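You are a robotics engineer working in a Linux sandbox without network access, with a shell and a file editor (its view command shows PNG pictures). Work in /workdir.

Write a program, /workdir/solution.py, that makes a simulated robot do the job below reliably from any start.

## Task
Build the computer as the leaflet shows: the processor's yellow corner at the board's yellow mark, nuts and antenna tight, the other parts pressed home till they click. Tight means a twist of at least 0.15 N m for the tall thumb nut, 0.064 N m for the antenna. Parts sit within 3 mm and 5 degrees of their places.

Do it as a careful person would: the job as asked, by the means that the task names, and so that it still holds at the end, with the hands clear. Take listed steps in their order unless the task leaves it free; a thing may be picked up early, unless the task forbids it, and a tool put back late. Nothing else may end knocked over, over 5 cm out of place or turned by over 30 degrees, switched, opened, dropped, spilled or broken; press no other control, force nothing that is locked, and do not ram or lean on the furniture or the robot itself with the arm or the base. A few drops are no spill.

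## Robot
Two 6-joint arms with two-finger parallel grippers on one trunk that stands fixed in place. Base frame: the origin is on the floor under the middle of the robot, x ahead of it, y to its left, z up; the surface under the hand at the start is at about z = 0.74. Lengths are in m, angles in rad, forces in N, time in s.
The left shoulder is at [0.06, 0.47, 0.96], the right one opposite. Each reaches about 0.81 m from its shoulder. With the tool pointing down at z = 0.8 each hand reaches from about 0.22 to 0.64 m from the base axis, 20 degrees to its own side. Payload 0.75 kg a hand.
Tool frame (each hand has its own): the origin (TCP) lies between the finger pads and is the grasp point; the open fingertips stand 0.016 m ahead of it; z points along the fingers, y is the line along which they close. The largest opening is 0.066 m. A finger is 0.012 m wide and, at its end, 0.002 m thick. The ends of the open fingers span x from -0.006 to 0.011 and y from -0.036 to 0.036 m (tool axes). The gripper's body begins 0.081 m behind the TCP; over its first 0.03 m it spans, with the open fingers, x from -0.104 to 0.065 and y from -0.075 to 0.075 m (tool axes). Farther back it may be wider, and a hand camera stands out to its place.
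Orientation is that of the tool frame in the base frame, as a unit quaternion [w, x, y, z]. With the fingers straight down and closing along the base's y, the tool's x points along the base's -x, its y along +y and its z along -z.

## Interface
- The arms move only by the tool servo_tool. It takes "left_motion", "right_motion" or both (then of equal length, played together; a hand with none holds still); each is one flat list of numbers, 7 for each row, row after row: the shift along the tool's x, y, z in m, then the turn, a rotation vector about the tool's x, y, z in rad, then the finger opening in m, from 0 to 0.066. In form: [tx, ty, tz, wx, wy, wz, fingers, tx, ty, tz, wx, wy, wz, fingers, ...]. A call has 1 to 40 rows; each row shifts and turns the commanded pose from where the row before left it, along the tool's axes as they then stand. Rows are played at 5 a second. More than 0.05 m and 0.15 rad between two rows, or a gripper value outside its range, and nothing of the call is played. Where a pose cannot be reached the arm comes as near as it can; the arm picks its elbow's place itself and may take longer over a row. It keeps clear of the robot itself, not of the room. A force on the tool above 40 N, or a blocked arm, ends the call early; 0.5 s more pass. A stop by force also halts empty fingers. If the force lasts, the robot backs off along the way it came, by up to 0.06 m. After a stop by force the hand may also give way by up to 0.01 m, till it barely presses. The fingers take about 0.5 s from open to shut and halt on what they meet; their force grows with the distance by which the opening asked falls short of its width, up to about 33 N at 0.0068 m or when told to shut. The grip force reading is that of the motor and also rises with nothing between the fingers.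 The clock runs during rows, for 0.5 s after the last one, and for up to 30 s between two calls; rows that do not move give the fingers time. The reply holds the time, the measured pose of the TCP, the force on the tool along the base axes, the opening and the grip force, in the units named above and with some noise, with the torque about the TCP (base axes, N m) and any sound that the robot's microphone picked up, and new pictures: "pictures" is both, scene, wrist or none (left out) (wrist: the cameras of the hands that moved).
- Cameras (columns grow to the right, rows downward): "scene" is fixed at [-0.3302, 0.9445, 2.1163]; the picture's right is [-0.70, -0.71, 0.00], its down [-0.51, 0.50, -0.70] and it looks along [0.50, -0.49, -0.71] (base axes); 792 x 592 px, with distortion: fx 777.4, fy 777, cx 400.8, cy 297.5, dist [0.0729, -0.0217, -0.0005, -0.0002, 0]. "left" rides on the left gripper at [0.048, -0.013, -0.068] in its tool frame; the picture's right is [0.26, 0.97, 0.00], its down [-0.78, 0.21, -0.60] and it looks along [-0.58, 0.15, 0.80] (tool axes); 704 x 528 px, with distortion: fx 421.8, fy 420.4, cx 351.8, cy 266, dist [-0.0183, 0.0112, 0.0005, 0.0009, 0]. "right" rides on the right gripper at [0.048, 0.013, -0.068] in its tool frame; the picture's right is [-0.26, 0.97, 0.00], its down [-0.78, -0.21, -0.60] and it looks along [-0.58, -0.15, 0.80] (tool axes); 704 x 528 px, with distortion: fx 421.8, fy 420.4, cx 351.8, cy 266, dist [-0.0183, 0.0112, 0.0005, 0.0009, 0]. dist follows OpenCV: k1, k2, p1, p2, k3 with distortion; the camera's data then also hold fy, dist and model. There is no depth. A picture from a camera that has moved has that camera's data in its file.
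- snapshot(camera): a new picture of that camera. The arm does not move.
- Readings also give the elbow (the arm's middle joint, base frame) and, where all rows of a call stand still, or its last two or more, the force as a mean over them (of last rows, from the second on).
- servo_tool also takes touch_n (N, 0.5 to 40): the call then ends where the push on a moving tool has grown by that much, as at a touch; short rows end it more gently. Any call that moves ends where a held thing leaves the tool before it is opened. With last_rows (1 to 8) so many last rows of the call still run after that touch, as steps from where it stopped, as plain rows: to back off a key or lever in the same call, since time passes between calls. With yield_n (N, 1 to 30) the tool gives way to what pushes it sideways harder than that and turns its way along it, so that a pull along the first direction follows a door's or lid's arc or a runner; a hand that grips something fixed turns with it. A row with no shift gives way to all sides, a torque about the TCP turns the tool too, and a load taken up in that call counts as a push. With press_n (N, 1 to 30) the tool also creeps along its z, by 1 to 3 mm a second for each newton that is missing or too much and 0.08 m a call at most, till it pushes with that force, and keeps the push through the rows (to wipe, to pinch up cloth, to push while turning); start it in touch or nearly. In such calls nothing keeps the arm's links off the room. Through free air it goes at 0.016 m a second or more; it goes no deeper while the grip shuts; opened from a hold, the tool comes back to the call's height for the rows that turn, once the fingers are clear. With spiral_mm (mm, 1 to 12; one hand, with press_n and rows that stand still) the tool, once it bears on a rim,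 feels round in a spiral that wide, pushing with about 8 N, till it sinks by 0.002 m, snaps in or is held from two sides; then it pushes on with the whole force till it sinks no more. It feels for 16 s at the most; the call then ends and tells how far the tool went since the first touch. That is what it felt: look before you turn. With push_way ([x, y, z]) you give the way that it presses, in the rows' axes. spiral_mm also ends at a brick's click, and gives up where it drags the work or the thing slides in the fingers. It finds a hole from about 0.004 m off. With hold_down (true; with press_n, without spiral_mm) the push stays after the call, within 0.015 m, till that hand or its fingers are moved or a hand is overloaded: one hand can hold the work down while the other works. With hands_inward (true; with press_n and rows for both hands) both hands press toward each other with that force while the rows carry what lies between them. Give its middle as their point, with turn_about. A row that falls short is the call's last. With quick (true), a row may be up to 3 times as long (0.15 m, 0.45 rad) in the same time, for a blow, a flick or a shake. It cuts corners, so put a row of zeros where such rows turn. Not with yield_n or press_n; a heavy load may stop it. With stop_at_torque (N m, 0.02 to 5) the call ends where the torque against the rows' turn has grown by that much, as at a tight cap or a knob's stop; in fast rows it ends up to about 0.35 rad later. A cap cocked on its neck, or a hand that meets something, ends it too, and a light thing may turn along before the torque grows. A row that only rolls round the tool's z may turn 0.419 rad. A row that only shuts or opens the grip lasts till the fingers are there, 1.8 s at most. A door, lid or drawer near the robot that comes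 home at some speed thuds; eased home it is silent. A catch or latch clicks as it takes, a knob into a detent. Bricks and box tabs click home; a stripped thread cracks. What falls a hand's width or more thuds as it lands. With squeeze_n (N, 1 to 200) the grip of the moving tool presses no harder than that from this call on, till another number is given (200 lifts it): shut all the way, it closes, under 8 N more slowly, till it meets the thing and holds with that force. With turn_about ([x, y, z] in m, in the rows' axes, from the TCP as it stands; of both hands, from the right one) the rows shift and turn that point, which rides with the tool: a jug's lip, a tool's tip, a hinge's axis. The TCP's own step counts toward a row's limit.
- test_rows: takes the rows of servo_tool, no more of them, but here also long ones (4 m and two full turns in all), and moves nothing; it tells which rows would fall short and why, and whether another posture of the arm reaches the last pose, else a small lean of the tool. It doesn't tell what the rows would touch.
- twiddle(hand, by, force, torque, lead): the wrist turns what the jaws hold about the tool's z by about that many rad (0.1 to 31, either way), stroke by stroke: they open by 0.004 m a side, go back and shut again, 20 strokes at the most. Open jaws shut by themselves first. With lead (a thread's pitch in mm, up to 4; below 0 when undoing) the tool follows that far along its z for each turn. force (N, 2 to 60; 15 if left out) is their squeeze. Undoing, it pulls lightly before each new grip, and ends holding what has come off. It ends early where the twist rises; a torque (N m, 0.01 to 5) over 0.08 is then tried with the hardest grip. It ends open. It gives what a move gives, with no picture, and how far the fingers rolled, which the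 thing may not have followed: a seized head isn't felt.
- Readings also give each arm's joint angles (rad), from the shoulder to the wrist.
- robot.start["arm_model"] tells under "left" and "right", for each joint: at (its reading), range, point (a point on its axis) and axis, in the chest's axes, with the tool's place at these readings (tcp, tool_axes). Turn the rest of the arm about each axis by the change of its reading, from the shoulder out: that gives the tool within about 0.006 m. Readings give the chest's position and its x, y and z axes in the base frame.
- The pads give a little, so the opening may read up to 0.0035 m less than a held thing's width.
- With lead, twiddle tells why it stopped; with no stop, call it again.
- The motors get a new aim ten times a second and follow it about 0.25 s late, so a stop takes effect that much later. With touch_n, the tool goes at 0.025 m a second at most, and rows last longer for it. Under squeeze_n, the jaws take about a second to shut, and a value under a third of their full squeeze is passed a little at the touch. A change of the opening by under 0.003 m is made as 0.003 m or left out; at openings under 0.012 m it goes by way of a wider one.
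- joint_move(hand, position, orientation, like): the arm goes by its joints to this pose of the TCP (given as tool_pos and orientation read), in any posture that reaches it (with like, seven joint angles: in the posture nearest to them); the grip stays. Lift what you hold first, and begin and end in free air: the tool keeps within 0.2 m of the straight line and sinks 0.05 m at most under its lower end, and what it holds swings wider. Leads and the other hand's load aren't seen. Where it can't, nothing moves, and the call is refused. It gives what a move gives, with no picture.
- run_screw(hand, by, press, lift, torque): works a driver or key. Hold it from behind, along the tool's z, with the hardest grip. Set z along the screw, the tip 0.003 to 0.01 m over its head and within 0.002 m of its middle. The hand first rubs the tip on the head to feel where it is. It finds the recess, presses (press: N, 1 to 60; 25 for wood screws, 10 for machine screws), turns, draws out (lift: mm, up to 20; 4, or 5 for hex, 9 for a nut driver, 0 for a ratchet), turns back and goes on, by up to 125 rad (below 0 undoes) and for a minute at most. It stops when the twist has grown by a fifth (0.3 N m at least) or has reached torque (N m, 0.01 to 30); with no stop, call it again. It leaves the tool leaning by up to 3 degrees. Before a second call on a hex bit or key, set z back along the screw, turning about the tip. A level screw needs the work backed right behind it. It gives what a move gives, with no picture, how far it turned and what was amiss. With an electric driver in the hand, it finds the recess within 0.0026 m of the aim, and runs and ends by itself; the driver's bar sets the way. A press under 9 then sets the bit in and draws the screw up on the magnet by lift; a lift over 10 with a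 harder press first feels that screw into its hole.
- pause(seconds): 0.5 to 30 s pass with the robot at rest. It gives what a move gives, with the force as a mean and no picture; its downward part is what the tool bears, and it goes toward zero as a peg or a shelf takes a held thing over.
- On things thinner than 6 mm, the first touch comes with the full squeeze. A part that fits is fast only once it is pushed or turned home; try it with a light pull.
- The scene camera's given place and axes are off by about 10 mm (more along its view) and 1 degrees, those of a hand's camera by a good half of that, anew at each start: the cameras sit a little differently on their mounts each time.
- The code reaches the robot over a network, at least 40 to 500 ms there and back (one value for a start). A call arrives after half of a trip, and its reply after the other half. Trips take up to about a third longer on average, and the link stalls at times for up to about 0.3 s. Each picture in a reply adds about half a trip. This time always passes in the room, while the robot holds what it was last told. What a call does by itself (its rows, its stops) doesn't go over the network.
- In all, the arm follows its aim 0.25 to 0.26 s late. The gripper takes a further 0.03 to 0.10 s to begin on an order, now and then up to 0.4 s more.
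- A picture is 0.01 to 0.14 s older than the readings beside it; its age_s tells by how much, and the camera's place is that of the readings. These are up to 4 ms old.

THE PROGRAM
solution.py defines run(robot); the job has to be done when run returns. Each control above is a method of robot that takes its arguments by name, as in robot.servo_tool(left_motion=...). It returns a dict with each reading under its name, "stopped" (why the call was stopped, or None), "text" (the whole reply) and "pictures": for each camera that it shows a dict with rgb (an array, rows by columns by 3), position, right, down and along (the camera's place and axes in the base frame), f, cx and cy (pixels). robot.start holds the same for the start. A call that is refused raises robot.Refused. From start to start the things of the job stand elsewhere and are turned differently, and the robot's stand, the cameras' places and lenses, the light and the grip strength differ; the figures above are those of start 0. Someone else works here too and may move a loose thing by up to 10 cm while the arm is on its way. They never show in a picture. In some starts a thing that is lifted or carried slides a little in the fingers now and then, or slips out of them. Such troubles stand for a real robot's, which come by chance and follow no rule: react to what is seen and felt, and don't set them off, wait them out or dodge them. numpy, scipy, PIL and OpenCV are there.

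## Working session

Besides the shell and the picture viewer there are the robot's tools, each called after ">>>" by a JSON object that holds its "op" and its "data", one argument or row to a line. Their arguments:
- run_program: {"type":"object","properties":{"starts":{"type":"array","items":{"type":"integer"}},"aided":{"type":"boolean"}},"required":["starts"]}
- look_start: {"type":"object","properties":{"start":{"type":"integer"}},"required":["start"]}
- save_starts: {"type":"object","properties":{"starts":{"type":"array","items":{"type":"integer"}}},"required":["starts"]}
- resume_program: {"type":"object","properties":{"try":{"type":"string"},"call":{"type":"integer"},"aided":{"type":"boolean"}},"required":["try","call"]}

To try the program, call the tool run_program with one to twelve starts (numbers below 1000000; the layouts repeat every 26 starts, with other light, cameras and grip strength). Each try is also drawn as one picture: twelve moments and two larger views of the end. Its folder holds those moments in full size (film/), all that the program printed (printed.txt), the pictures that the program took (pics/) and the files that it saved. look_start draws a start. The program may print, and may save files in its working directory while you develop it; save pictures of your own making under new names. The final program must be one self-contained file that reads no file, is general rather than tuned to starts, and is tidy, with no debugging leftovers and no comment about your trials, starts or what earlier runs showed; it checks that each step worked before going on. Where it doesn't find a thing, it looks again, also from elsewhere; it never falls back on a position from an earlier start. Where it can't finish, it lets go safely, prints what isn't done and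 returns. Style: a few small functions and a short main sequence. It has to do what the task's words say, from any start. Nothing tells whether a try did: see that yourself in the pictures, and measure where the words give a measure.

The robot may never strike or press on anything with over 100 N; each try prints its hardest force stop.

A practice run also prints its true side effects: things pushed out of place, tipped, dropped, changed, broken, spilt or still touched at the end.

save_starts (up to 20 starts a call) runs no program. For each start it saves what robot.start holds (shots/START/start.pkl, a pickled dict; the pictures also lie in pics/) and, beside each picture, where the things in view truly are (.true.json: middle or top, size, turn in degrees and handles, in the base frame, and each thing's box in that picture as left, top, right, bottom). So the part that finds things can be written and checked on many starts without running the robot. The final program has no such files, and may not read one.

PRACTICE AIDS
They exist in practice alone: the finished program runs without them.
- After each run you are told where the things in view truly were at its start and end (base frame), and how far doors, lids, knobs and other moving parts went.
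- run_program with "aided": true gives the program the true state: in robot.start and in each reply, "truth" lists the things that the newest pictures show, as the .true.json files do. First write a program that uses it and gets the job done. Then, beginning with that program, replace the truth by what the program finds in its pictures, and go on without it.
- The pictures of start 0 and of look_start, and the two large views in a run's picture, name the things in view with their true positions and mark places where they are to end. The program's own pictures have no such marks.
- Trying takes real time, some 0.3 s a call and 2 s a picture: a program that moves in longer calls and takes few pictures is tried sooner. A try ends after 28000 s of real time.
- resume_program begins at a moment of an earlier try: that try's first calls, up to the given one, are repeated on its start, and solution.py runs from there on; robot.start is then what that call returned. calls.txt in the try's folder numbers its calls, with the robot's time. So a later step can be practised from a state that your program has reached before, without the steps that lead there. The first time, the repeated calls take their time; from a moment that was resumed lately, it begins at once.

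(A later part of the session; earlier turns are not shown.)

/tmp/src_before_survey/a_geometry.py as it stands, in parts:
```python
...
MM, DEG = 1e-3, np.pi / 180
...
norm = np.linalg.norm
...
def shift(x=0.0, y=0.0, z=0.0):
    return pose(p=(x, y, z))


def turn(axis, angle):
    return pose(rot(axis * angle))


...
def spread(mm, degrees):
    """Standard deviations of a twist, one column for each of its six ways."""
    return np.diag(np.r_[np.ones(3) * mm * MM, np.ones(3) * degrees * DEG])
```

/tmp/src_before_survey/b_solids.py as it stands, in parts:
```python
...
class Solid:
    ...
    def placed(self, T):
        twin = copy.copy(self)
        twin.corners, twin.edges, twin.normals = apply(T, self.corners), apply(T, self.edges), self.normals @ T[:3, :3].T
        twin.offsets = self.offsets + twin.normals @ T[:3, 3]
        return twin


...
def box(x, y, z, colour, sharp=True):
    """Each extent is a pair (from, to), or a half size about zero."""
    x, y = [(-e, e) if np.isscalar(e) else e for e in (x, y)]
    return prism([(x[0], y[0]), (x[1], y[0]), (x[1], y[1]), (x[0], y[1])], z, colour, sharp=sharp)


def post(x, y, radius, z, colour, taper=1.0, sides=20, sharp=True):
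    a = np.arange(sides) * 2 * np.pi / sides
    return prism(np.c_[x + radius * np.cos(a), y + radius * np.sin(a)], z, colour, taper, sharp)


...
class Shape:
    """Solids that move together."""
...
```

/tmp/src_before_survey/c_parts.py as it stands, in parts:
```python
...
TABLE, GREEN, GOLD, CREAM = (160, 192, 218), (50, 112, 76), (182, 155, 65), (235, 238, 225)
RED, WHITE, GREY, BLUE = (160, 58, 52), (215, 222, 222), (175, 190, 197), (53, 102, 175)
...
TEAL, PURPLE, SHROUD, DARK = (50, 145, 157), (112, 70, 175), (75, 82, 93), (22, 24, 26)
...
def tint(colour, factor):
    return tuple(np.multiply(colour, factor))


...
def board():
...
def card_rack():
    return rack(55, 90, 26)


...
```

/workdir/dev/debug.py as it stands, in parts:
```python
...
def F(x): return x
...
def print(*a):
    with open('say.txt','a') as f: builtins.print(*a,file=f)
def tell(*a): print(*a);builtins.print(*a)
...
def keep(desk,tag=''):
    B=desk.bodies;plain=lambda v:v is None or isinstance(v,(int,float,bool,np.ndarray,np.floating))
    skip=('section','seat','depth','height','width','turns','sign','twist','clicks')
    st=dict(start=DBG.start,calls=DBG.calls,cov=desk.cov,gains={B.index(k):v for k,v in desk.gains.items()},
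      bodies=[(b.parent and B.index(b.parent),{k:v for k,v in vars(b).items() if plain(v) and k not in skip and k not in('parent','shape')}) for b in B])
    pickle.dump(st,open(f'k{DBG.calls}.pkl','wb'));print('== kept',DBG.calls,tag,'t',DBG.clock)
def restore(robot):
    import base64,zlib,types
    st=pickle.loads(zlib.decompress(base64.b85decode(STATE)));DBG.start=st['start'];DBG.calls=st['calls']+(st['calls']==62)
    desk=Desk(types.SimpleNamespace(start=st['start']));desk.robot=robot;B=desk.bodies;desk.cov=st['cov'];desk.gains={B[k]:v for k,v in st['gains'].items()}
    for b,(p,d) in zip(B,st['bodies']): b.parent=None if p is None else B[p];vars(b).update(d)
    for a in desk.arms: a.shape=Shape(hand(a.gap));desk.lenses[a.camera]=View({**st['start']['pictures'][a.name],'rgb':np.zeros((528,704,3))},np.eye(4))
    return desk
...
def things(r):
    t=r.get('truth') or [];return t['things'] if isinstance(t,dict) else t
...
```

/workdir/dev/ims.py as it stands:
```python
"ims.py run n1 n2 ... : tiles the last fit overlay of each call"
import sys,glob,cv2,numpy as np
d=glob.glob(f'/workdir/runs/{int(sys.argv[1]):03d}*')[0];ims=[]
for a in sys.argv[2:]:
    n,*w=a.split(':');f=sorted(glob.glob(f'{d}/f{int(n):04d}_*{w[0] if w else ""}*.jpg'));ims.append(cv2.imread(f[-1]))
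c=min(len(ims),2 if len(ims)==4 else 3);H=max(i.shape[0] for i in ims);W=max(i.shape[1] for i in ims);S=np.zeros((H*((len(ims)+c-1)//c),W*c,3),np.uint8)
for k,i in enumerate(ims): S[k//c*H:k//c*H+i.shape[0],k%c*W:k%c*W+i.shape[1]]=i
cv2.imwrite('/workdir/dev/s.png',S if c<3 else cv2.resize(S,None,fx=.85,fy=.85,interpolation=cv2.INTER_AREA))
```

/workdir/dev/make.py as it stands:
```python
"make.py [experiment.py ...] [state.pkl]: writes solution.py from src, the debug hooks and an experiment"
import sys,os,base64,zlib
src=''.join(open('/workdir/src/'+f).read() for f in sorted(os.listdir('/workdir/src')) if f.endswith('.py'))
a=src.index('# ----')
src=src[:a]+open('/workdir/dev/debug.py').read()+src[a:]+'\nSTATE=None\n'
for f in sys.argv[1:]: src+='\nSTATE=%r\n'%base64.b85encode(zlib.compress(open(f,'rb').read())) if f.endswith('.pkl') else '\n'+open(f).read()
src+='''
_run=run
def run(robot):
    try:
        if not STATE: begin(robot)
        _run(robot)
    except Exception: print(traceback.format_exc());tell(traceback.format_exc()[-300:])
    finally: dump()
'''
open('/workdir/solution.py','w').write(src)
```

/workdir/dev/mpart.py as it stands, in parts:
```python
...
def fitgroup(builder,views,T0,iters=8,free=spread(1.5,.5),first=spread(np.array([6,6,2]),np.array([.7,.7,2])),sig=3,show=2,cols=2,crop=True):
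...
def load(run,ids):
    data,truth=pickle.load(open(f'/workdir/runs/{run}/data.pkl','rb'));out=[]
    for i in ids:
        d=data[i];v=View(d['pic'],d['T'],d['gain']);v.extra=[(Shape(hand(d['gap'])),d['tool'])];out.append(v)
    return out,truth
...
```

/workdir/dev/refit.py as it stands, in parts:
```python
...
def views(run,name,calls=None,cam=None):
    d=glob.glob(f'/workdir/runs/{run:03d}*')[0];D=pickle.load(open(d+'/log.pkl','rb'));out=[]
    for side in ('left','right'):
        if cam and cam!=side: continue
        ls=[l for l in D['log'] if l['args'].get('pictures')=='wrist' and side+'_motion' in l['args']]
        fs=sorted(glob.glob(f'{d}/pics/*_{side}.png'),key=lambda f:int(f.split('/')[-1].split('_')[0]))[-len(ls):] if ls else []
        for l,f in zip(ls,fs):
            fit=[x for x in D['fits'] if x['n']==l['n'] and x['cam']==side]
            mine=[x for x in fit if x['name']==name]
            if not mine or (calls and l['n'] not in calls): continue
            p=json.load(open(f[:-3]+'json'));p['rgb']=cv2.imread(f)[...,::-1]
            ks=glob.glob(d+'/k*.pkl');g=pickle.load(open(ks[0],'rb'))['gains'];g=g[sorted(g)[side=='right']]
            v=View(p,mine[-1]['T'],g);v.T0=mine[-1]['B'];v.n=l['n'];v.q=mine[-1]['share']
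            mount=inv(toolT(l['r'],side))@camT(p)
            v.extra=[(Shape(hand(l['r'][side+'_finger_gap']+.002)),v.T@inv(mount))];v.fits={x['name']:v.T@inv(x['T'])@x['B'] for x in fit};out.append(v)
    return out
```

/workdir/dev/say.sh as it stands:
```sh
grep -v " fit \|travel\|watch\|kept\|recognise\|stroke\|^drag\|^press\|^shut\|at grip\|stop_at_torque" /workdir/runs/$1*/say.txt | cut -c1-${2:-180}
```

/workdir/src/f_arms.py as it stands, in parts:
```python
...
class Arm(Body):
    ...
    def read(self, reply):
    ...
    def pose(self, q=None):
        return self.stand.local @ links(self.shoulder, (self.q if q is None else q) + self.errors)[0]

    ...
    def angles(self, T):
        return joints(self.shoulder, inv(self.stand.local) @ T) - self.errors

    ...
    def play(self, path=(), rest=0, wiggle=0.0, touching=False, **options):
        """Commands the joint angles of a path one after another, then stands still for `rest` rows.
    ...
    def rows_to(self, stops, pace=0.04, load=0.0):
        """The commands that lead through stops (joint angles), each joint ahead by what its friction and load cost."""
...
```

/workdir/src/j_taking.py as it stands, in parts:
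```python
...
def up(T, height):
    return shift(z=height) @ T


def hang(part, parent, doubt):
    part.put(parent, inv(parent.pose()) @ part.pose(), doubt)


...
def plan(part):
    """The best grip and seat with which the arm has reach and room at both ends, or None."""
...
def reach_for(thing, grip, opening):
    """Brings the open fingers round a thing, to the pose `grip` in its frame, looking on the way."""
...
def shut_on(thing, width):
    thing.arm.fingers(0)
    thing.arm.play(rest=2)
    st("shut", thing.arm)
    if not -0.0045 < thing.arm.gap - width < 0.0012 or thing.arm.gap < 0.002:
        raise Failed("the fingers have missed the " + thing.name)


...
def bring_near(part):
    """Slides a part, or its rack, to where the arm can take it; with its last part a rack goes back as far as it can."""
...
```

```bash
cd /workdir && dev/say.sh 028 | head -50
```

```text
   . ===== graphics card
   . move card rack 0.9886 [ -0.  -10.7  48.5  19.6  19.6 -88.4] 0.0 [  0.   0.   0.   0.   0. -12.]
   . slid card rack [-1.9  2.8 -0.1 -0.1  0.   3. ] from home [-1.3  3.1 -0.1 -0.1  0.  -9. ]
   . plan [-12.5  -7.1  71.3  27.4 -27.4  86.9] 0.0 [ 0.07  1.08  0.73  0.63  1.21 -1.44] [ 1.06  0.64  1.54  0.63  0.5  -0.98]
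  ! 915 servo_tool {} stopped in row 3 (right hand): the force on the tool passed its limit at 40 N (the readings are from after the stop); the commanded pose is now the measured o
  ! 916 servo_tool {} stopped in row 6 (right hand): the force on the tool passed its limit at 40 N (the readings are from after the stop); the commanded pose is now the measured o
  > 922 [ 1.1 -2.8 28.8 -0.8 -0.9  0.2] [ 1.5  8.1 30.8 12.2 -0.5  0.3] [0.   0.74 0.6 ] F [-2.7 -3.5 -1.8] true z 33 [ 6.6 -0.4 -1. ] 13
  > 925 [ 0.7 -3.4 10.7 -0.2  0.  -0. ] [ 1.3 -2.3 10.8 -0.3 -0.5  0.2] [0.   0.62 0.72] F [ -6.6 -12.2  -1. ] true z 30 [ 6.3 -0.1 -0.1] 0
  > 928 [ 0.2  0.2  9.9  0.2 -0.1 -0.3] [-0.   0.1  9.   0.1 -0.1 -0.3] [0.   0.65 0.71] F [-2.6 -6.  -0.7] true z 28 [6.3 0.2 0.1] 1
  > 931 [ 0.6  0.   1.6 -0.   0.1 -0.4] [ 1.  -1.   1.8 -0.8 -0.2 -0.2] [0.   0.62 0.71] F [-0.4 -1.7  6.6] true z 21 [ 6.1  0.  -0.1] 1
  ! 935 servo_tool {} None ['heard: snap']
  > 940 [ 0.3 -1.8  0.5 -1.   0.   0.1] [ 0.8 -1.4  0.3 -0.3 -0.4 -0.1] [0.   0.65 0.62] F [ 0.4  1.1 -5.8] true z 20 [ 6.5 -0.2 -0.7] 0
   . ===== sound card
   . plan [ -0.   -2.6  51.5  15.7 -15.7  89. ] 0.0 [ 0.19  0.93  1.02  0.36  1.08 -1.29] [ 1.2   0.75  1.33  0.18  0.75 -0.46]
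  > 962 [10.   0.  34.4 -0.4 -1.7 -0.3] [ 7.2  0.6 34.4 -0.7  0.4 -0.6] [0.   0.79 0.54] F [-0.1  0.4  3.5] true z 54 [ 5.2  0.7 -0. ] 1
  > 965 [ 1.1  1.  14.6  0.2 -0.3  0. ] [ 1.5 -0.8 13.2  0.3 -0.4  0.1] [0.   0.79 0.56] F [0.3 1.3 3.8] true z 33 [ 4.4  0.7 -1.2] 2
  > 971 [-0.1  1.5  9.6  0.  -0.   0.4] [-0.4  1.6  9.4  0.4 -0.2  0.6] [0.   0.77 0.57] F [-0.7 -1.4  1.2] true z 29 [ 4.9  0.2 -1. ] 2
  > 976 [-0.7  0.3  3.1 -0.  -0.   0.2] [-1.4 -0.6  2.8 -0.8  0.6  0.3] [0.   0.78 0.51] F [-1.7 -2.6  6.7] true z 23 [ 4.3  0.5 -0.6] 1
  ! 980 servo_tool {} None ['heard: snap']
  > 985 [-1.7  0.   0.4 -0.2 -0.2  0.7] [-0.4 -0.2  0.3 -1.8 -1.2  0.1] [0.   0.83 0.83] F [ 0.8  3.3 -6.4] true z 19 [ 5.6  1.3 -0.1] 3
calls 989 pictures 27 clock 1765.0 cpu 11
```

```bash
cd /workdir && cat > dev/lg.py <<'E'
"lg.py run from to side"
import pickle,numpy as np,sys,glob
np.set_printoptions(precision=3,suppress=True,linewidth=200)
D=pickle.load(open(glob.glob(f'/workdir/runs/{sys.argv[1]}*')[0]+'/log.pkl','rb'))['log'];s=sys.argv[4];k=int(s=='right')
for l in D:
    if int(sys.argv[2])<=l['n']<=int(sys.argv[3]):
        r=l['r'];m=np.reshape(l['args'].get(s+'_motion',[]),(-1,7))
        print(l['n'],r['clock'],len(m),(np.linalg.norm(m[:8,:3],axis=1)*1e3).round().astype(int),l['q'][k],'F',r[s+'_ft_force'],'gap',r[s+'_finger_gap'],np.array(r[s+'_tool_pos'])*1e3,(r['stopped'] or '')[:20])
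E
python3 dev/lg.py 028 912 918 right; grep travel runs/028*/say.txt | head
```

```text
912 1603.1 3 [0 0 0] [ 0.075  1.079  0.73   0.625  1.207 -1.445] F [-14.8, -1.2, 2.0] gap 0.0267 [ 667.3 -315.2  814.5] 
913 1604.2 2 [0 0] [ 0.075  1.079  0.73   0.625  1.207 -1.445] F [-14.5, -1.7, 2.8] gap 0.0267 [ 667.4 -315.2  814.5] 
914 1607.0 11 [6 6 6 6 5 5 5 5] [ 0.075  1.056  0.7    0.607  1.279 -1.398] F [0.5, -0.8, -11.0] gap 0.0267 [ 663.  -315.4  835.9] 
915 1608.2 23 [37 36 36 36 39 38 38 38] [ 0.075  1.054  0.702  0.595  1.305 -1.379] F [3.8, 0.3, -1.6] gap 0.0267 [ 657.3 -316.8  834.6] stopped in row 3 (ri
916 1610.3 40 [15 15 15 15 15 15 15 15] [ 0.075  1.043  0.695  0.583  1.391 -1.323] F [3.6, -0.3, -1.4] gap 0.0267 [ 642.9 -317.8  842.1] stopped in row 6 (ri
917 1619.1 40 [8 8 8 8 8 8 8 8] [ 0.372  0.699  0.908  0.51   1.361 -1.04 ] F [21.8, 8.1, -2.9] gap 0.0267 [ 559.8 -172.8  968.8] 
918 1627.8 40 [8 8 8 8 8 8 8 8] [ 0.974  0.483  1.298  0.375  0.912 -0.712] F [12.0, 17.0, -3.7] gap 0.0267 [334.6  37.4 966. ] 
   . right travel [ 0.624 -0.318  0.864] spare 0.007 4
   . right travel [ 0.672 -0.315  0.866] spare 0.0005 2
   . right travel [0.297 0.058 0.863] spare 0.0042 5
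   . right travel [0.297 0.058 0.863] spare 0.0042 5
   . right travel [0.297 0.058 0.863] spare 0.0019 5
   . left travel [0.202 0.206 0.88 ] spare 0.007 1
   . left travel [0.3  0.46 1.02] spare 0.007 1
   . right travel [ 0.624 -0.3    0.849] spare 0.007 4
   . right travel [0.248 0.076 0.844] spare 0.0023 4
   . left travel [0.361 0.213 0.883] spare 0.007 1
```

```bash
cd /workdir && python3 - <<'E'
import pickle,numpy as np,glob
np.set_printoptions(precision=2,suppress=True,linewidth=200)
for d in sorted(glob.glob('runs/02[3-8]*')):
    try: D=pickle.load(open(d+'/log.pkl','rb'))['log']
    except Exception as e: continue
    out=[]
    for a,l in zip(D,D[1:]):
        for k,s in enumerate(('left','right')):
            m=np.reshape(l['args'].get(s+'_motion',[]),(-1,7))
            if len(m)>4 and a['q'][k][2]<0.85 and l['q'][k][1]<a['q'][k][1]-.03 or len(m) and l['r']['stopped'] and 'force on' in l['r']['stopped']:
                out.append('%d%s q2 %.2f q3 %.2f>%.2f v%.0f%s'%(l['n'],s[0],a['q'][k][1],a['q'][k][2],l['q'][k][2],np.linalg.norm(m[:4,:3],axis=1).mean()*1e3,' STOP' if l['r']['stopped'] else ''))
    print(d[5:],' | '.join(out))
E
```

```text
023_start7 
024_start6 
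025_start26 13l q2 0.68 q3 0.75>1.24 v15 | 21l q2 0.66 q3 0.80>2.10 v31 | 24r q2 0.80 q3 0.71>1.36 v11 | 28r q2 0.95 q3 0.64>1.92 v24 | 32r q2 0.67 q3 0.80>1.55 v37
025_start29 13l q2 0.68 q3 0.70>1.22 v14
025_start50 5r q2 0.71 q3 0.84>2.09 v38 | 17l q2 0.86 q3 0.57>1.89 v32 | 21l q2 0.73 q3 0.67>1.51 v33 | 30r q2 0.93 q3 0.65>1.93 v25 | 34r q2 0.64 q3 0.83>1.57 v38
026_start26 13l q2 0.68 q3 0.75>1.24 v15 | 21l q2 0.65 q3 0.81>2.10 v32 | 24r q2 0.79 q3 0.72>1.35 v11 | 28r q2 0.95 q3 0.63>1.92 v24 | 32r q2 0.67 q3 0.80>1.56 v37
026_start29 13l q2 0.69 q3 0.69>1.23 v14 | 24r q2 0.80 q3 0.57>0.93 v13 | 28r q2 0.80 q3 0.73>1.97 v38
026_start32 13l q2 0.64 q3 0.80>1.23 v17 | 28r q2 0.78 q3 0.80>1.36 v3 | 299l q2 0.93 q3 0.78>1.16 v32 | 483r q2 1.02 q3 0.64>2.10 v35 | 564r q2 0.93 q3 0.81>2.10 v36 | 756l q2 0.93 q3 0.84>2.11 v30
026_start49 21l q2 0.64 q3 0.82>2.09 v31 | 26r q2 0.95 q3 0.66>1.31 v10 | 32r q2 0.63 q3 0.85>1.56 v37 | 74l q2 1.15 q3 0.66>0.91 v5
027_start32 916r q2 1.07 q3 0.68>0.59 v37 STOP | 919r q2 1.07 q3 0.59>0.70 v7 STOP | 921r q2 1.04 q3 0.70>2.52 v16 STOP
028_start32 915r q2 1.06 q3 0.70>0.70 v36 STOP | 916r q2 1.05 q3 0.70>0.70 v15 STOP | 917r q2 1.04 q3 0.70>0.91 v8
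```

```bash
cd /workdir && cat > dev/x13.py <<'E'
def run(robot):
    desk=restore(robot);part=desk.parts[14];arm=part.arm
    bring_near(part);grip,seat=plan(part)
    reach_for(part, grip, part.width + 0.018);shut_on(part, part.width);hang(part,arm,spread(1,1));keep(desk,'shut')
    T=arm.pose()
    for k in range(1,9):
        r=arm.play(arm.rows_to([arm.angles(up(T,.009*k))],.006),rest=1,pictures='wrist')
        tell(k,((arm.pose()-T)[:3,3]*1e3).round(),arm.q[1:3],arm.force,r['stopped'],[(x['name'][:5],round(x['foot_top_z'][0]*1e3-740),x['tilt']) for x in things(r) if 'card' in x['name'] or 'stand' in x['name']])
E
python3 dev/make.py dev/x13.py runs/026_start32/k883.pkl
```

```text
(no output)
```

>>> {"op": "resume_program", "data": {
  "try": "026_start32",
  "call": 883,
  "aided": true
}}

```text
start 32: the program ran to its end; ended at 1589 s after 22 calls; force stops 0; side effects: none; picture: runs/029_start32/film.png
truly, at the start (base frame, m): processor middle [0.645, 0.212, 0.759], turned -108.0 degrees; cooler middle [0.605, 0.324, 0.754], turned -96.0 degrees; tall thumb nut middle [0.641, 0.413, 0.76], turned -113.0 degrees; tall thumb nut middle [0.49, 0.41, 0.76], turned -116.0 degrees; cooler fan middle [0.594, 0.478, 0.748], turned -100.0 degrees; red memory stick middle [0.422, 0.313, 0.763], turned -85.0 degrees; white memory stick middle [0.419, 0.351, 0.763], turned -85.0 degrees; white memory stick middle [0.426, 0.276, 0.763], turned -85.0 degrees; red memory stick middle [0.429, 0.238, 0.763], turned -85.0 degrees; graphics card middle [0.67, -0.311, 0.782], turned -93.0 degrees; sound card middle [0.621, -0.308, 0.773], turned -93.0 degrees; teal drive middle [0.515, -0.223, 0.794], turned -72.0 degrees; teal drive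 middle [0.53, -0.268, 0.794], turned -72.0 degrees; purple heat sink middle [0.476, -0.349, 0.748], turned -92.0 degrees; yellow flash stick middle [0.38, -0.195, 0.77], turned -58.0 degrees; antenna middle [0.412, -0.246, 0.801], turned -58.0 degrees
truly, at the end (base frame, m): cooler middle [0.393, 0.044, 0.783], turned -89.0 degrees; tall thumb nut middle [0.347, 0.044, 0.793], turned -157.0 degrees; tall thumb nut middle [0.439, 0.045, 0.793], turned 112.0 degrees; cooler fan middle [0.393, 0.044, 0.805], turned -88.0 degrees; red memory stick middle [0.39, 0.125, 0.779], turned -89.0 degrees; white memory stick middle [0.39, 0.102, 0.778], turned -89.0 degrees; white memory stick middle [0.392, -0.014, 0.778], turned 91.0 degrees; red memory stick middle [0.392, -0.037, 0.778], turned 91.0 degrees; graphics card middle [0.669, -0.309, 0.782], turned -101.0 degrees; sound card middle [0.62, -0.299, 0.773], turned -103.0 degrees; teal drive middle [0.415, -0.092, 0.801], turned -89.0 degrees; teal drive middle [0.415, -0.123, 0.801], turned -89.0 degrees; purple heat sink middle [0.272, -0.053, 0.768], turned -89.0 degrees; yellow flash stick middle [0.315, -0.111, 0.777], turned -89.0 degrees; antenna middle [0.255, -0.112, 0.808], turned -45.0 degrees; card holder middle [0.656, -0.307, 0.753], turned -102.0 degrees
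ion.py", line 1586, in run
    reach_for(part, grip, part.width + 0.018);shut_on(part, part.width);hang(part,arm,spread(1,1));keep(desk,'shut')
    ~~~~~~~~~^^^^^^^^^^^^^^^^^^^^^^^^^^^^^^^^
  File "solution.py", line 1246, in reach_for
    raise Lost(root)
<run_path>.Lost: I have lost the card rack

calls 905 pictures 4 clock 1588.9 cpu 2
```

```bash
cd /workdir && tail -22 runs/029*/say.txt | head -12 | cut -c1-160; python3 dev/ims.py 29 903 905
```

```text
   . right travel [ 0.672 -0.321  0.862] spare 0.0032 2
   . fit 905 right card rack 0.44 900 u 1.5 [-0.7  0.1 -0.3 -0.   0.1  0.1]
   . fit 905 right card rack 0.42 900 u 1.1 [-0.7  0.1 -0.3 -0.   0.1  0. ]
Traceback (most recent call last):
  File "solution.py", line 1598, in run
    _run(robot)
    ~~~~^^^^^^^
  File "solution.py", line 1586, in run
    reach_for(part, grip, part.width + 0.018);shut_on(part, part.width);hang(part,arm,spread(1,1));keep(desk,'shut')
    ~~~~~~~~~^^^^^^^^^^^^^^^^^^^^^^^^^^^^^^^^
  File "solution.py", line 1246, in reach_for
    raise Lost(root)
```

View /workdir/dev/s.png

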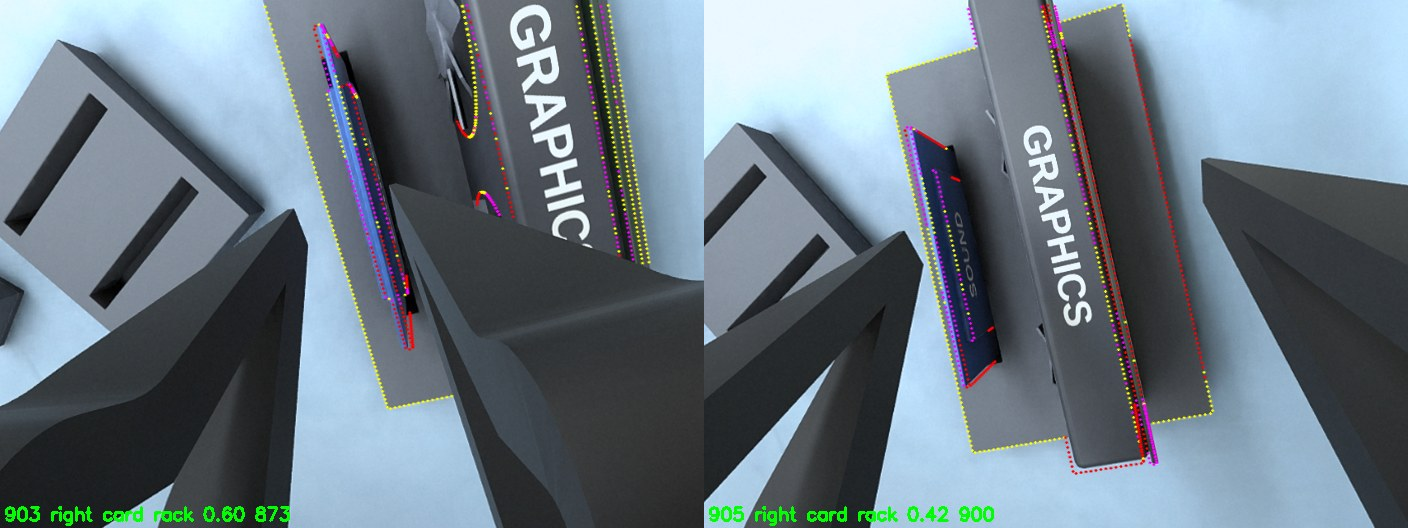

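```bash
cd /workdir && python3 dev/ims.py 28 921:graphics 961:sound 964:sound 984:sound; ls runs/028*/f09[2-8]* | xargs -n1 basename | grep -v board | tr '\n' ' '
```

```text
f0921_010_graphics_card.jpg f0921_011_graphics_card.jpg f0922_013_graphics_card.jpg f0924_015_graphics_card.jpg f0924_016_graphics_card.jpg f0925_018_graphics_card.jpg f0927_020_graphics_card.jpg f0927_021_graphics_card.jpg f0928_023_graphics_card.jpg f0930_025_graphics_card.jpg f0930_026_graphics_card.jpg f0931_028_graphics_card.jpg f0939_030_graphics_card.jpg f0940_032_graphics_card.jpg f0944_033_card_rack.jpg f0944_034_card_rack.jpg f0946_035_card_rack.jpg f0946_036_card_rack.jpg f0961_039_sound_card.jpg f0962_042_sound_card.jpg f0964_045_sound_card.jpg f0965_048_sound_card.jpg f0970_051_sound_card.jpg f0971_054_sound_card.jpg f0975_057_sound_card.jpg f0976_060_sound_card.jpg f0984_063_sound_card.jpg f0985_066_sound_card.jpg 
```

View /workdir/dev/s.png

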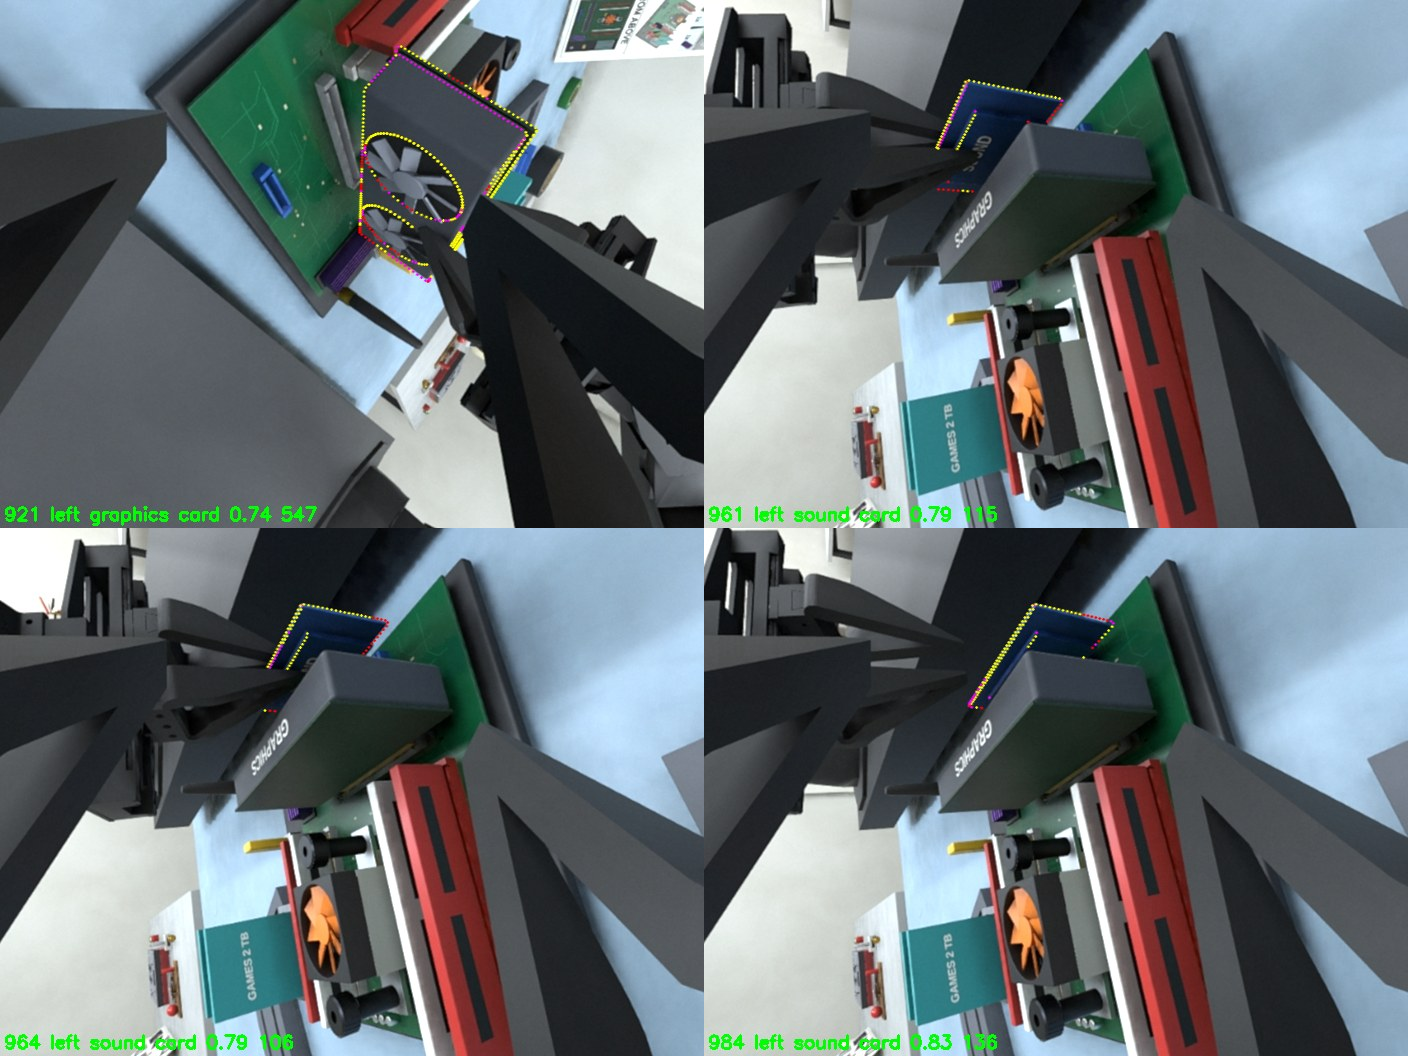

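```bash
cd /workdir && cat > /tmp/rf.py <<'E'
exec(open('/workdir/dev/refit.py').read())
def gpu():
    low, front, back, end, under, over = 7, F(-26), -1.0, F(79), F(9), F(72)
    radius, apart, height = F(29), F(38), 39.5
    fans = [post(0, 0, radius, (0, 0.05), DARK, sides=28).placed(shift(front * MM, apart * s * MM, height * MM) @ turn(Y, -np.pi / 2)) for s in (-1, 1)]
    return fans + [box(0.8, 44, (0, low), GOLD), box(1.0, F(80), (low, F(75)), tint(GREEN, 0.5)), box((front, back), end, (under, over), SHROUD)]
V=views(28,'graphics card',[921,924,939,922,940])+views(27,'graphics card',[932,941,926])
for run,n in ((29,905),(28,904),(27,906)):
    for v in views(run,'card rack',[n]): v.T0=v.T0@shift(.026,0,.005);v.extra=v.extra+[(Shape(card_rack()),v.T0@shift(-.026,0,-.005))];V.append(v)
fitgroup(gpu,V,None,first=spread(1.5,1),cols=3)
E
python3 /tmp/rf.py 2>&1 | tail -22 | cut -c1-400
```

```text
Traceback (most recent call last):
  File "/tmp/rf.py", line 9, in <module>
    for v in views(run,'card rack',[n]): v.T0=v.T0@shift(.026,0,.005);v.extra=v.extra+[(Shape(card_rack()),v.T0@shift(-.026,0,-.005))];V.append(v)
             ~~~~~^^^^^^^^^^^^^^^^^^^^^
  File "<string>", line 16, in views
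IndexError: list index out of range
```

```bash
cd /workdir && sed -i "s#ks=glob.glob(d+'/k\*.pkl');#ks=glob.glob(d+'/k*.pkl') or glob.glob('/workdir/runs/*_'+d.split('_')[-1]+'/k*.pkl');#" dev/refit.py && python3 /tmp/rf.py 2>&1 | tail -22 | cut -c1-400; grep -n "def tile" -A6 dev/lib.py
```

```text
q [0.38, 0.35, 0.42, 0.26, 0.25, 0.29, 0.32, 0.52, 0.57, 0.52]
gpu.3.16=-26=-25.98 gpu.3.38=79=80.74(±0.2) gpu.3.58=9=7.97(±0.2) gpu.3.78=72=71.99 gpu.4.110=29=29.67 gpu.4.130=38=38.65 gpu.6.444=80=80.84(±0.2) gpu.6.466=75=75.25
[ 1.4 -3.4 -0.4 -0.1 -0.1  0.1]
[ 1.4 -3.3 -1.6 -0.1  0.2  0.3]
[ 1.3 -3.3 -1.8 -0.1  0.4  0.3]
[-3.5  2.7  0.1 -0.5  2.6 -0.3]
[-3.8 -0.1  0.4 -0.4  2.2 -1. ]
[ 1.7 -1.7  0.1 -0.6 -1.4 -0.5]
[ 0.9 -0.4  0.2 -0.3 -1.1  0.1]
[-0.3  6.6 -0.3 -0.6  0.2 -1. ]
[ -3.2  -4.9 -10.3  -2.3   0.9   0.3]
[-3.5 -1.6  2.1 -2.9  2.2 -0.8]
[22 24 26] seen [ 97. 104. 116.]; [25 56 38] seen [50. 65. 58.]; [75 82 93] seen [ 89.  97. 108.]; 
23:def tile(ims,cols,out='/workdir/dev/s.png'):
24-    H=max(i.shape[0] for i in ims);W=max(i.shape[1] for i in ims);S=np.zeros((H*((len(ims)+cols-1)//cols),W*cols,3),np.uint8)
25-    for k,i in enumerate(ims): S[k//cols*H:k//cols*H+i.shape[0],k%cols*W:k%cols*W+i.shape[1]]=i
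26-    cv2.imwrite(out,S)
27-def bundle(build,P,obs,iters=6,sig=None,reach=(4,3,2.5,2,1.5,1.5),fixed=()):
28-    """build(P)->list of shapes; obs: list of dict(view, T=[pose per shape or None], extra=[(shape,T)], free=[6xk]) ; poses refined too"""
29-    ks=[k for k in P if k not in fixed];P0=dict(P)
```

View /workdir/dev/s.png

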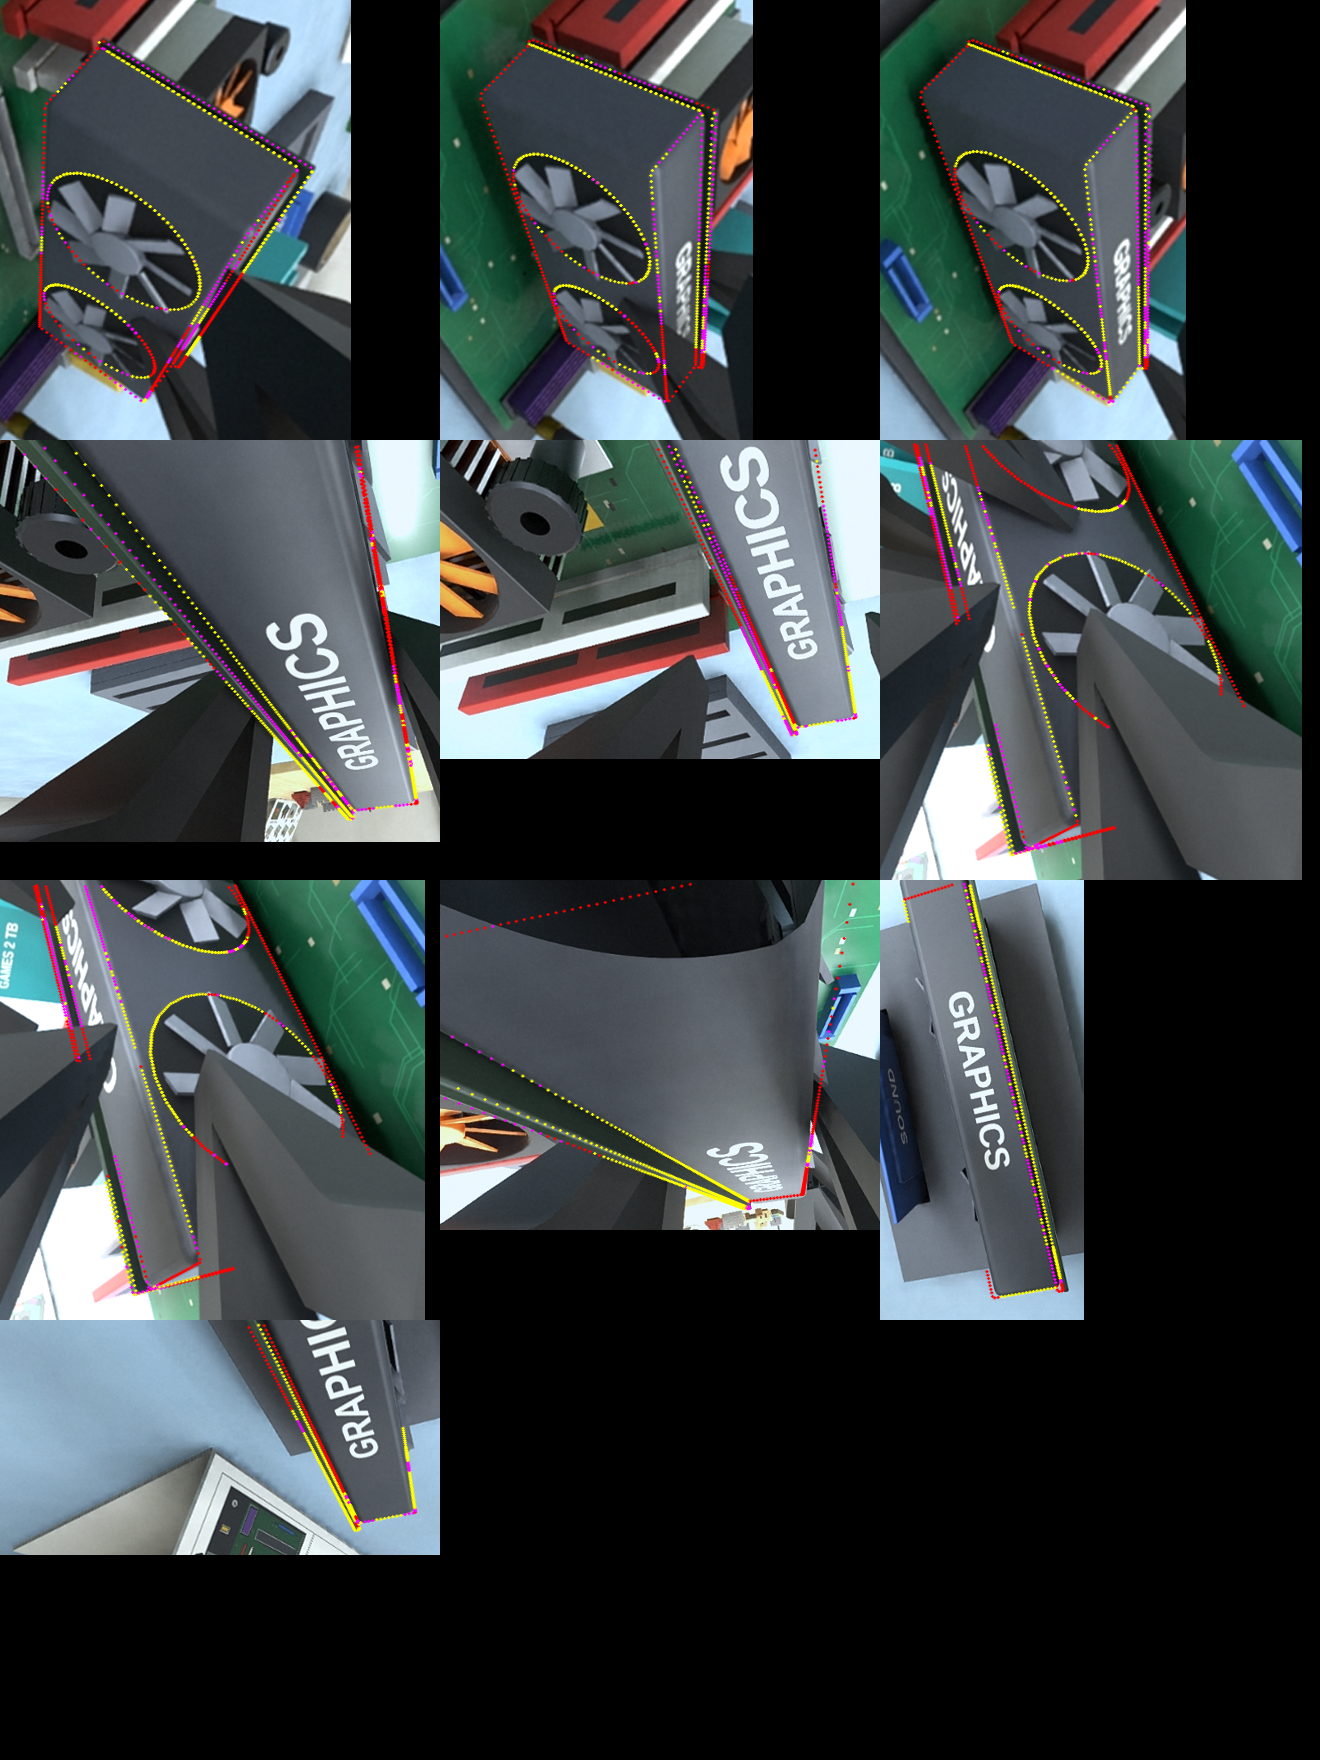

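```bash
cd /workdir && cat > /tmp/rf.py <<'E'
exec(open('/workdir/dev/refit.py').read())
def gpu():
    low, front, back, end, under, over = 7, F(-26), -1.0, F(78), F(9.5), F(71.5)
    radius, apart, height = 29, 38, 39.5
    fans = [post(0, 0, radius, (0, 0.05), DARK, sides=28).placed(shift(front * MM, apart * s * MM, height * MM) @ turn(Y, -np.pi / 2)) for s in (-1, 1)]
    return fans + [box(0.8, 44, (0, low), GOLD), box(0.9, F(80), (low, F(75)), (35,52,44)), box((front, back), end, (under, over), (85,92,103))]
V=views(28,'graphics card',[921,924,939,922,940])+views(27,'graphics card',[932,941])
for v in V: v.extra=v.extra+[(Shape(board()),v.fits['board'])]
for run,n in ((29,905),(28,904),(27,906)):
    for v in views(run,'card rack',[n]): v.T0=v.T0@shift(.026,0,.005);v.extra=v.extra+[(Shape(card_rack()),v.T0@shift(-.026,0,-.005))];V.append(v)
import functools
b0=bundle
bundle=lambda *a,**k:b0(*a,reach=(3,3,2.5,2,2,1.5,1.5,1.5))
search=lambda v,sc,f:sc[0][1]
fitgroup(gpu,V,None,free=spread(.7,.4),cols=5)
def snd():
    low, thick, end, under, over = 7, F(3.7), F(34.5), F(18), F(47.3)
    return [box(0.8, 17, (0, low), GOLD), box(F(1.1), F(50), (low, F(56)), tint(BLUE,.6)), box(thick, end, (under, over), tint(BLUE,.6))]
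V=views(28,'sound card',[961,984,962,965,971,985])
for v in V: v.extra=v.extra+[(Shape(board()),v.fits['board']),(Shape(gpu()),v.fits['board']@shift(-.09,.02,.02))]
for run,n in ((29,905),(29,903),(28,944),(28,946),(27,885),(27,887)):
    for v in views(run,'card rack',[n]): v.extra=v.extra+[(Shape(card_rack()),v.T0)];v.T0=v.T0@shift(-.036,0,.005);V.append(v)
print();fitgroup(snd,V,None,free=spread(.7,.6),cols=4)
E
python3 /tmp/rf.py 2>&1 | cut -c1-400; python3 -c "
import cv2;i=cv2.imread('/workdir/dev/s.png');cv2.imwrite('/workdir/dev/s.png',cv2.resize(i,None,fx=.75,fy=.75,interpolation=cv2.INTER_AREA))"
```

```text
q [0.41, 0.33, 0.38, 0.38, 0.48, 0.28, 0.36, 0.12, 0.54]
gpu.3.16=-26=-25.80 gpu.3.38=78=78.78 gpu.3.58=9.5=9.30 gpu.3.78=71.5=71.19 gpu.6.408=80=80.18 gpu.6.430=75=74.70
[-0.6  0.9  0.2 -0.   0.   0.1]
[-0.8  1.1  0.6 -0.   0.2  0.3]
[-0.7  1.   0.6 -0.   0.2  0.3]
[-1.6  0.9  0.7 -0.1  1.1  0. ]
[-0.7 -0.7  1.7 -0.4  0.2 -0.2]
[ 0.2 -0.2  0.4 -0.1 -0.6 -0.2]
[-0.2  0.4  0.3  0.1 -0.2  0.2]
[-0.   0.4 -0.   0.2  0.2  0.3]
[-0.6  0.8  1.5 -1.1  0.2 -0.3]
[22 24 26] seen [ 96. 105. 115.]; [35 52 44] seen [57. 72. 64.]; [ 85  92 103] seen [ 92.  98. 108.]; 
q [0.31, 0.5, 0.39, 0.41, 0.43, 0.66, 0.69, 0.53, 0.58, 0.25, 0.59, 0.54]
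gpu.3.16=-26=-25.80(±3.0) gpu.3.38=78=78.78(±3.0) gpu.3.58=9.5=9.30(±3.0) gpu.3.78=71.5=71.19(±3.0) gpu.6.408=80=80.18(±3.0) gpu.6.430=75=74.70(±3.0) snd.17.16=3.7=3.80 snd.17.36=34.5=34.61 snd.17.56=18=14.30(±0.8) snd.17.76=47.3=47.41(±0.2) snd.18.156=1.1=1.00 snd.18.176=50=49.80 snd.18.198=56=55.33(±0.2)
[-0.4 -2.2 -0.3  0.3 -0.1 -0.2]
[-0.1 -1.2 -0.1  0.4 -0.5 -0.8]
[ 0.4  0.5 -0.9 -0.1  0.3 -0.1]
[ 0.5  1.6 -0.4  0.9  0.1  0.3]
[-0.2  1.6 -0.5  0.9  0.8  0.3]
[ 0.5 -1.3  1.6 -0.6 -0.7 -0. ]
[ 1.5 -0.5  0.  -1.1 -2.2 -0.8]
[-0.9 -0.9  0.1 -1.7  0.4 -1.1]
[-1.2 -3.1  3.7 -0.8  1.  -0.3]
[-0.3  1.7 -0.5  1.2  0.5  0.1]
[-0.   0.3  1.   0.3 -0.3 -0. ]
[ 0.3  0.   0.2  0.7 -0.8 -0.1]
[ 31  61 105] seen [ 66. 104. 174.]; 
```

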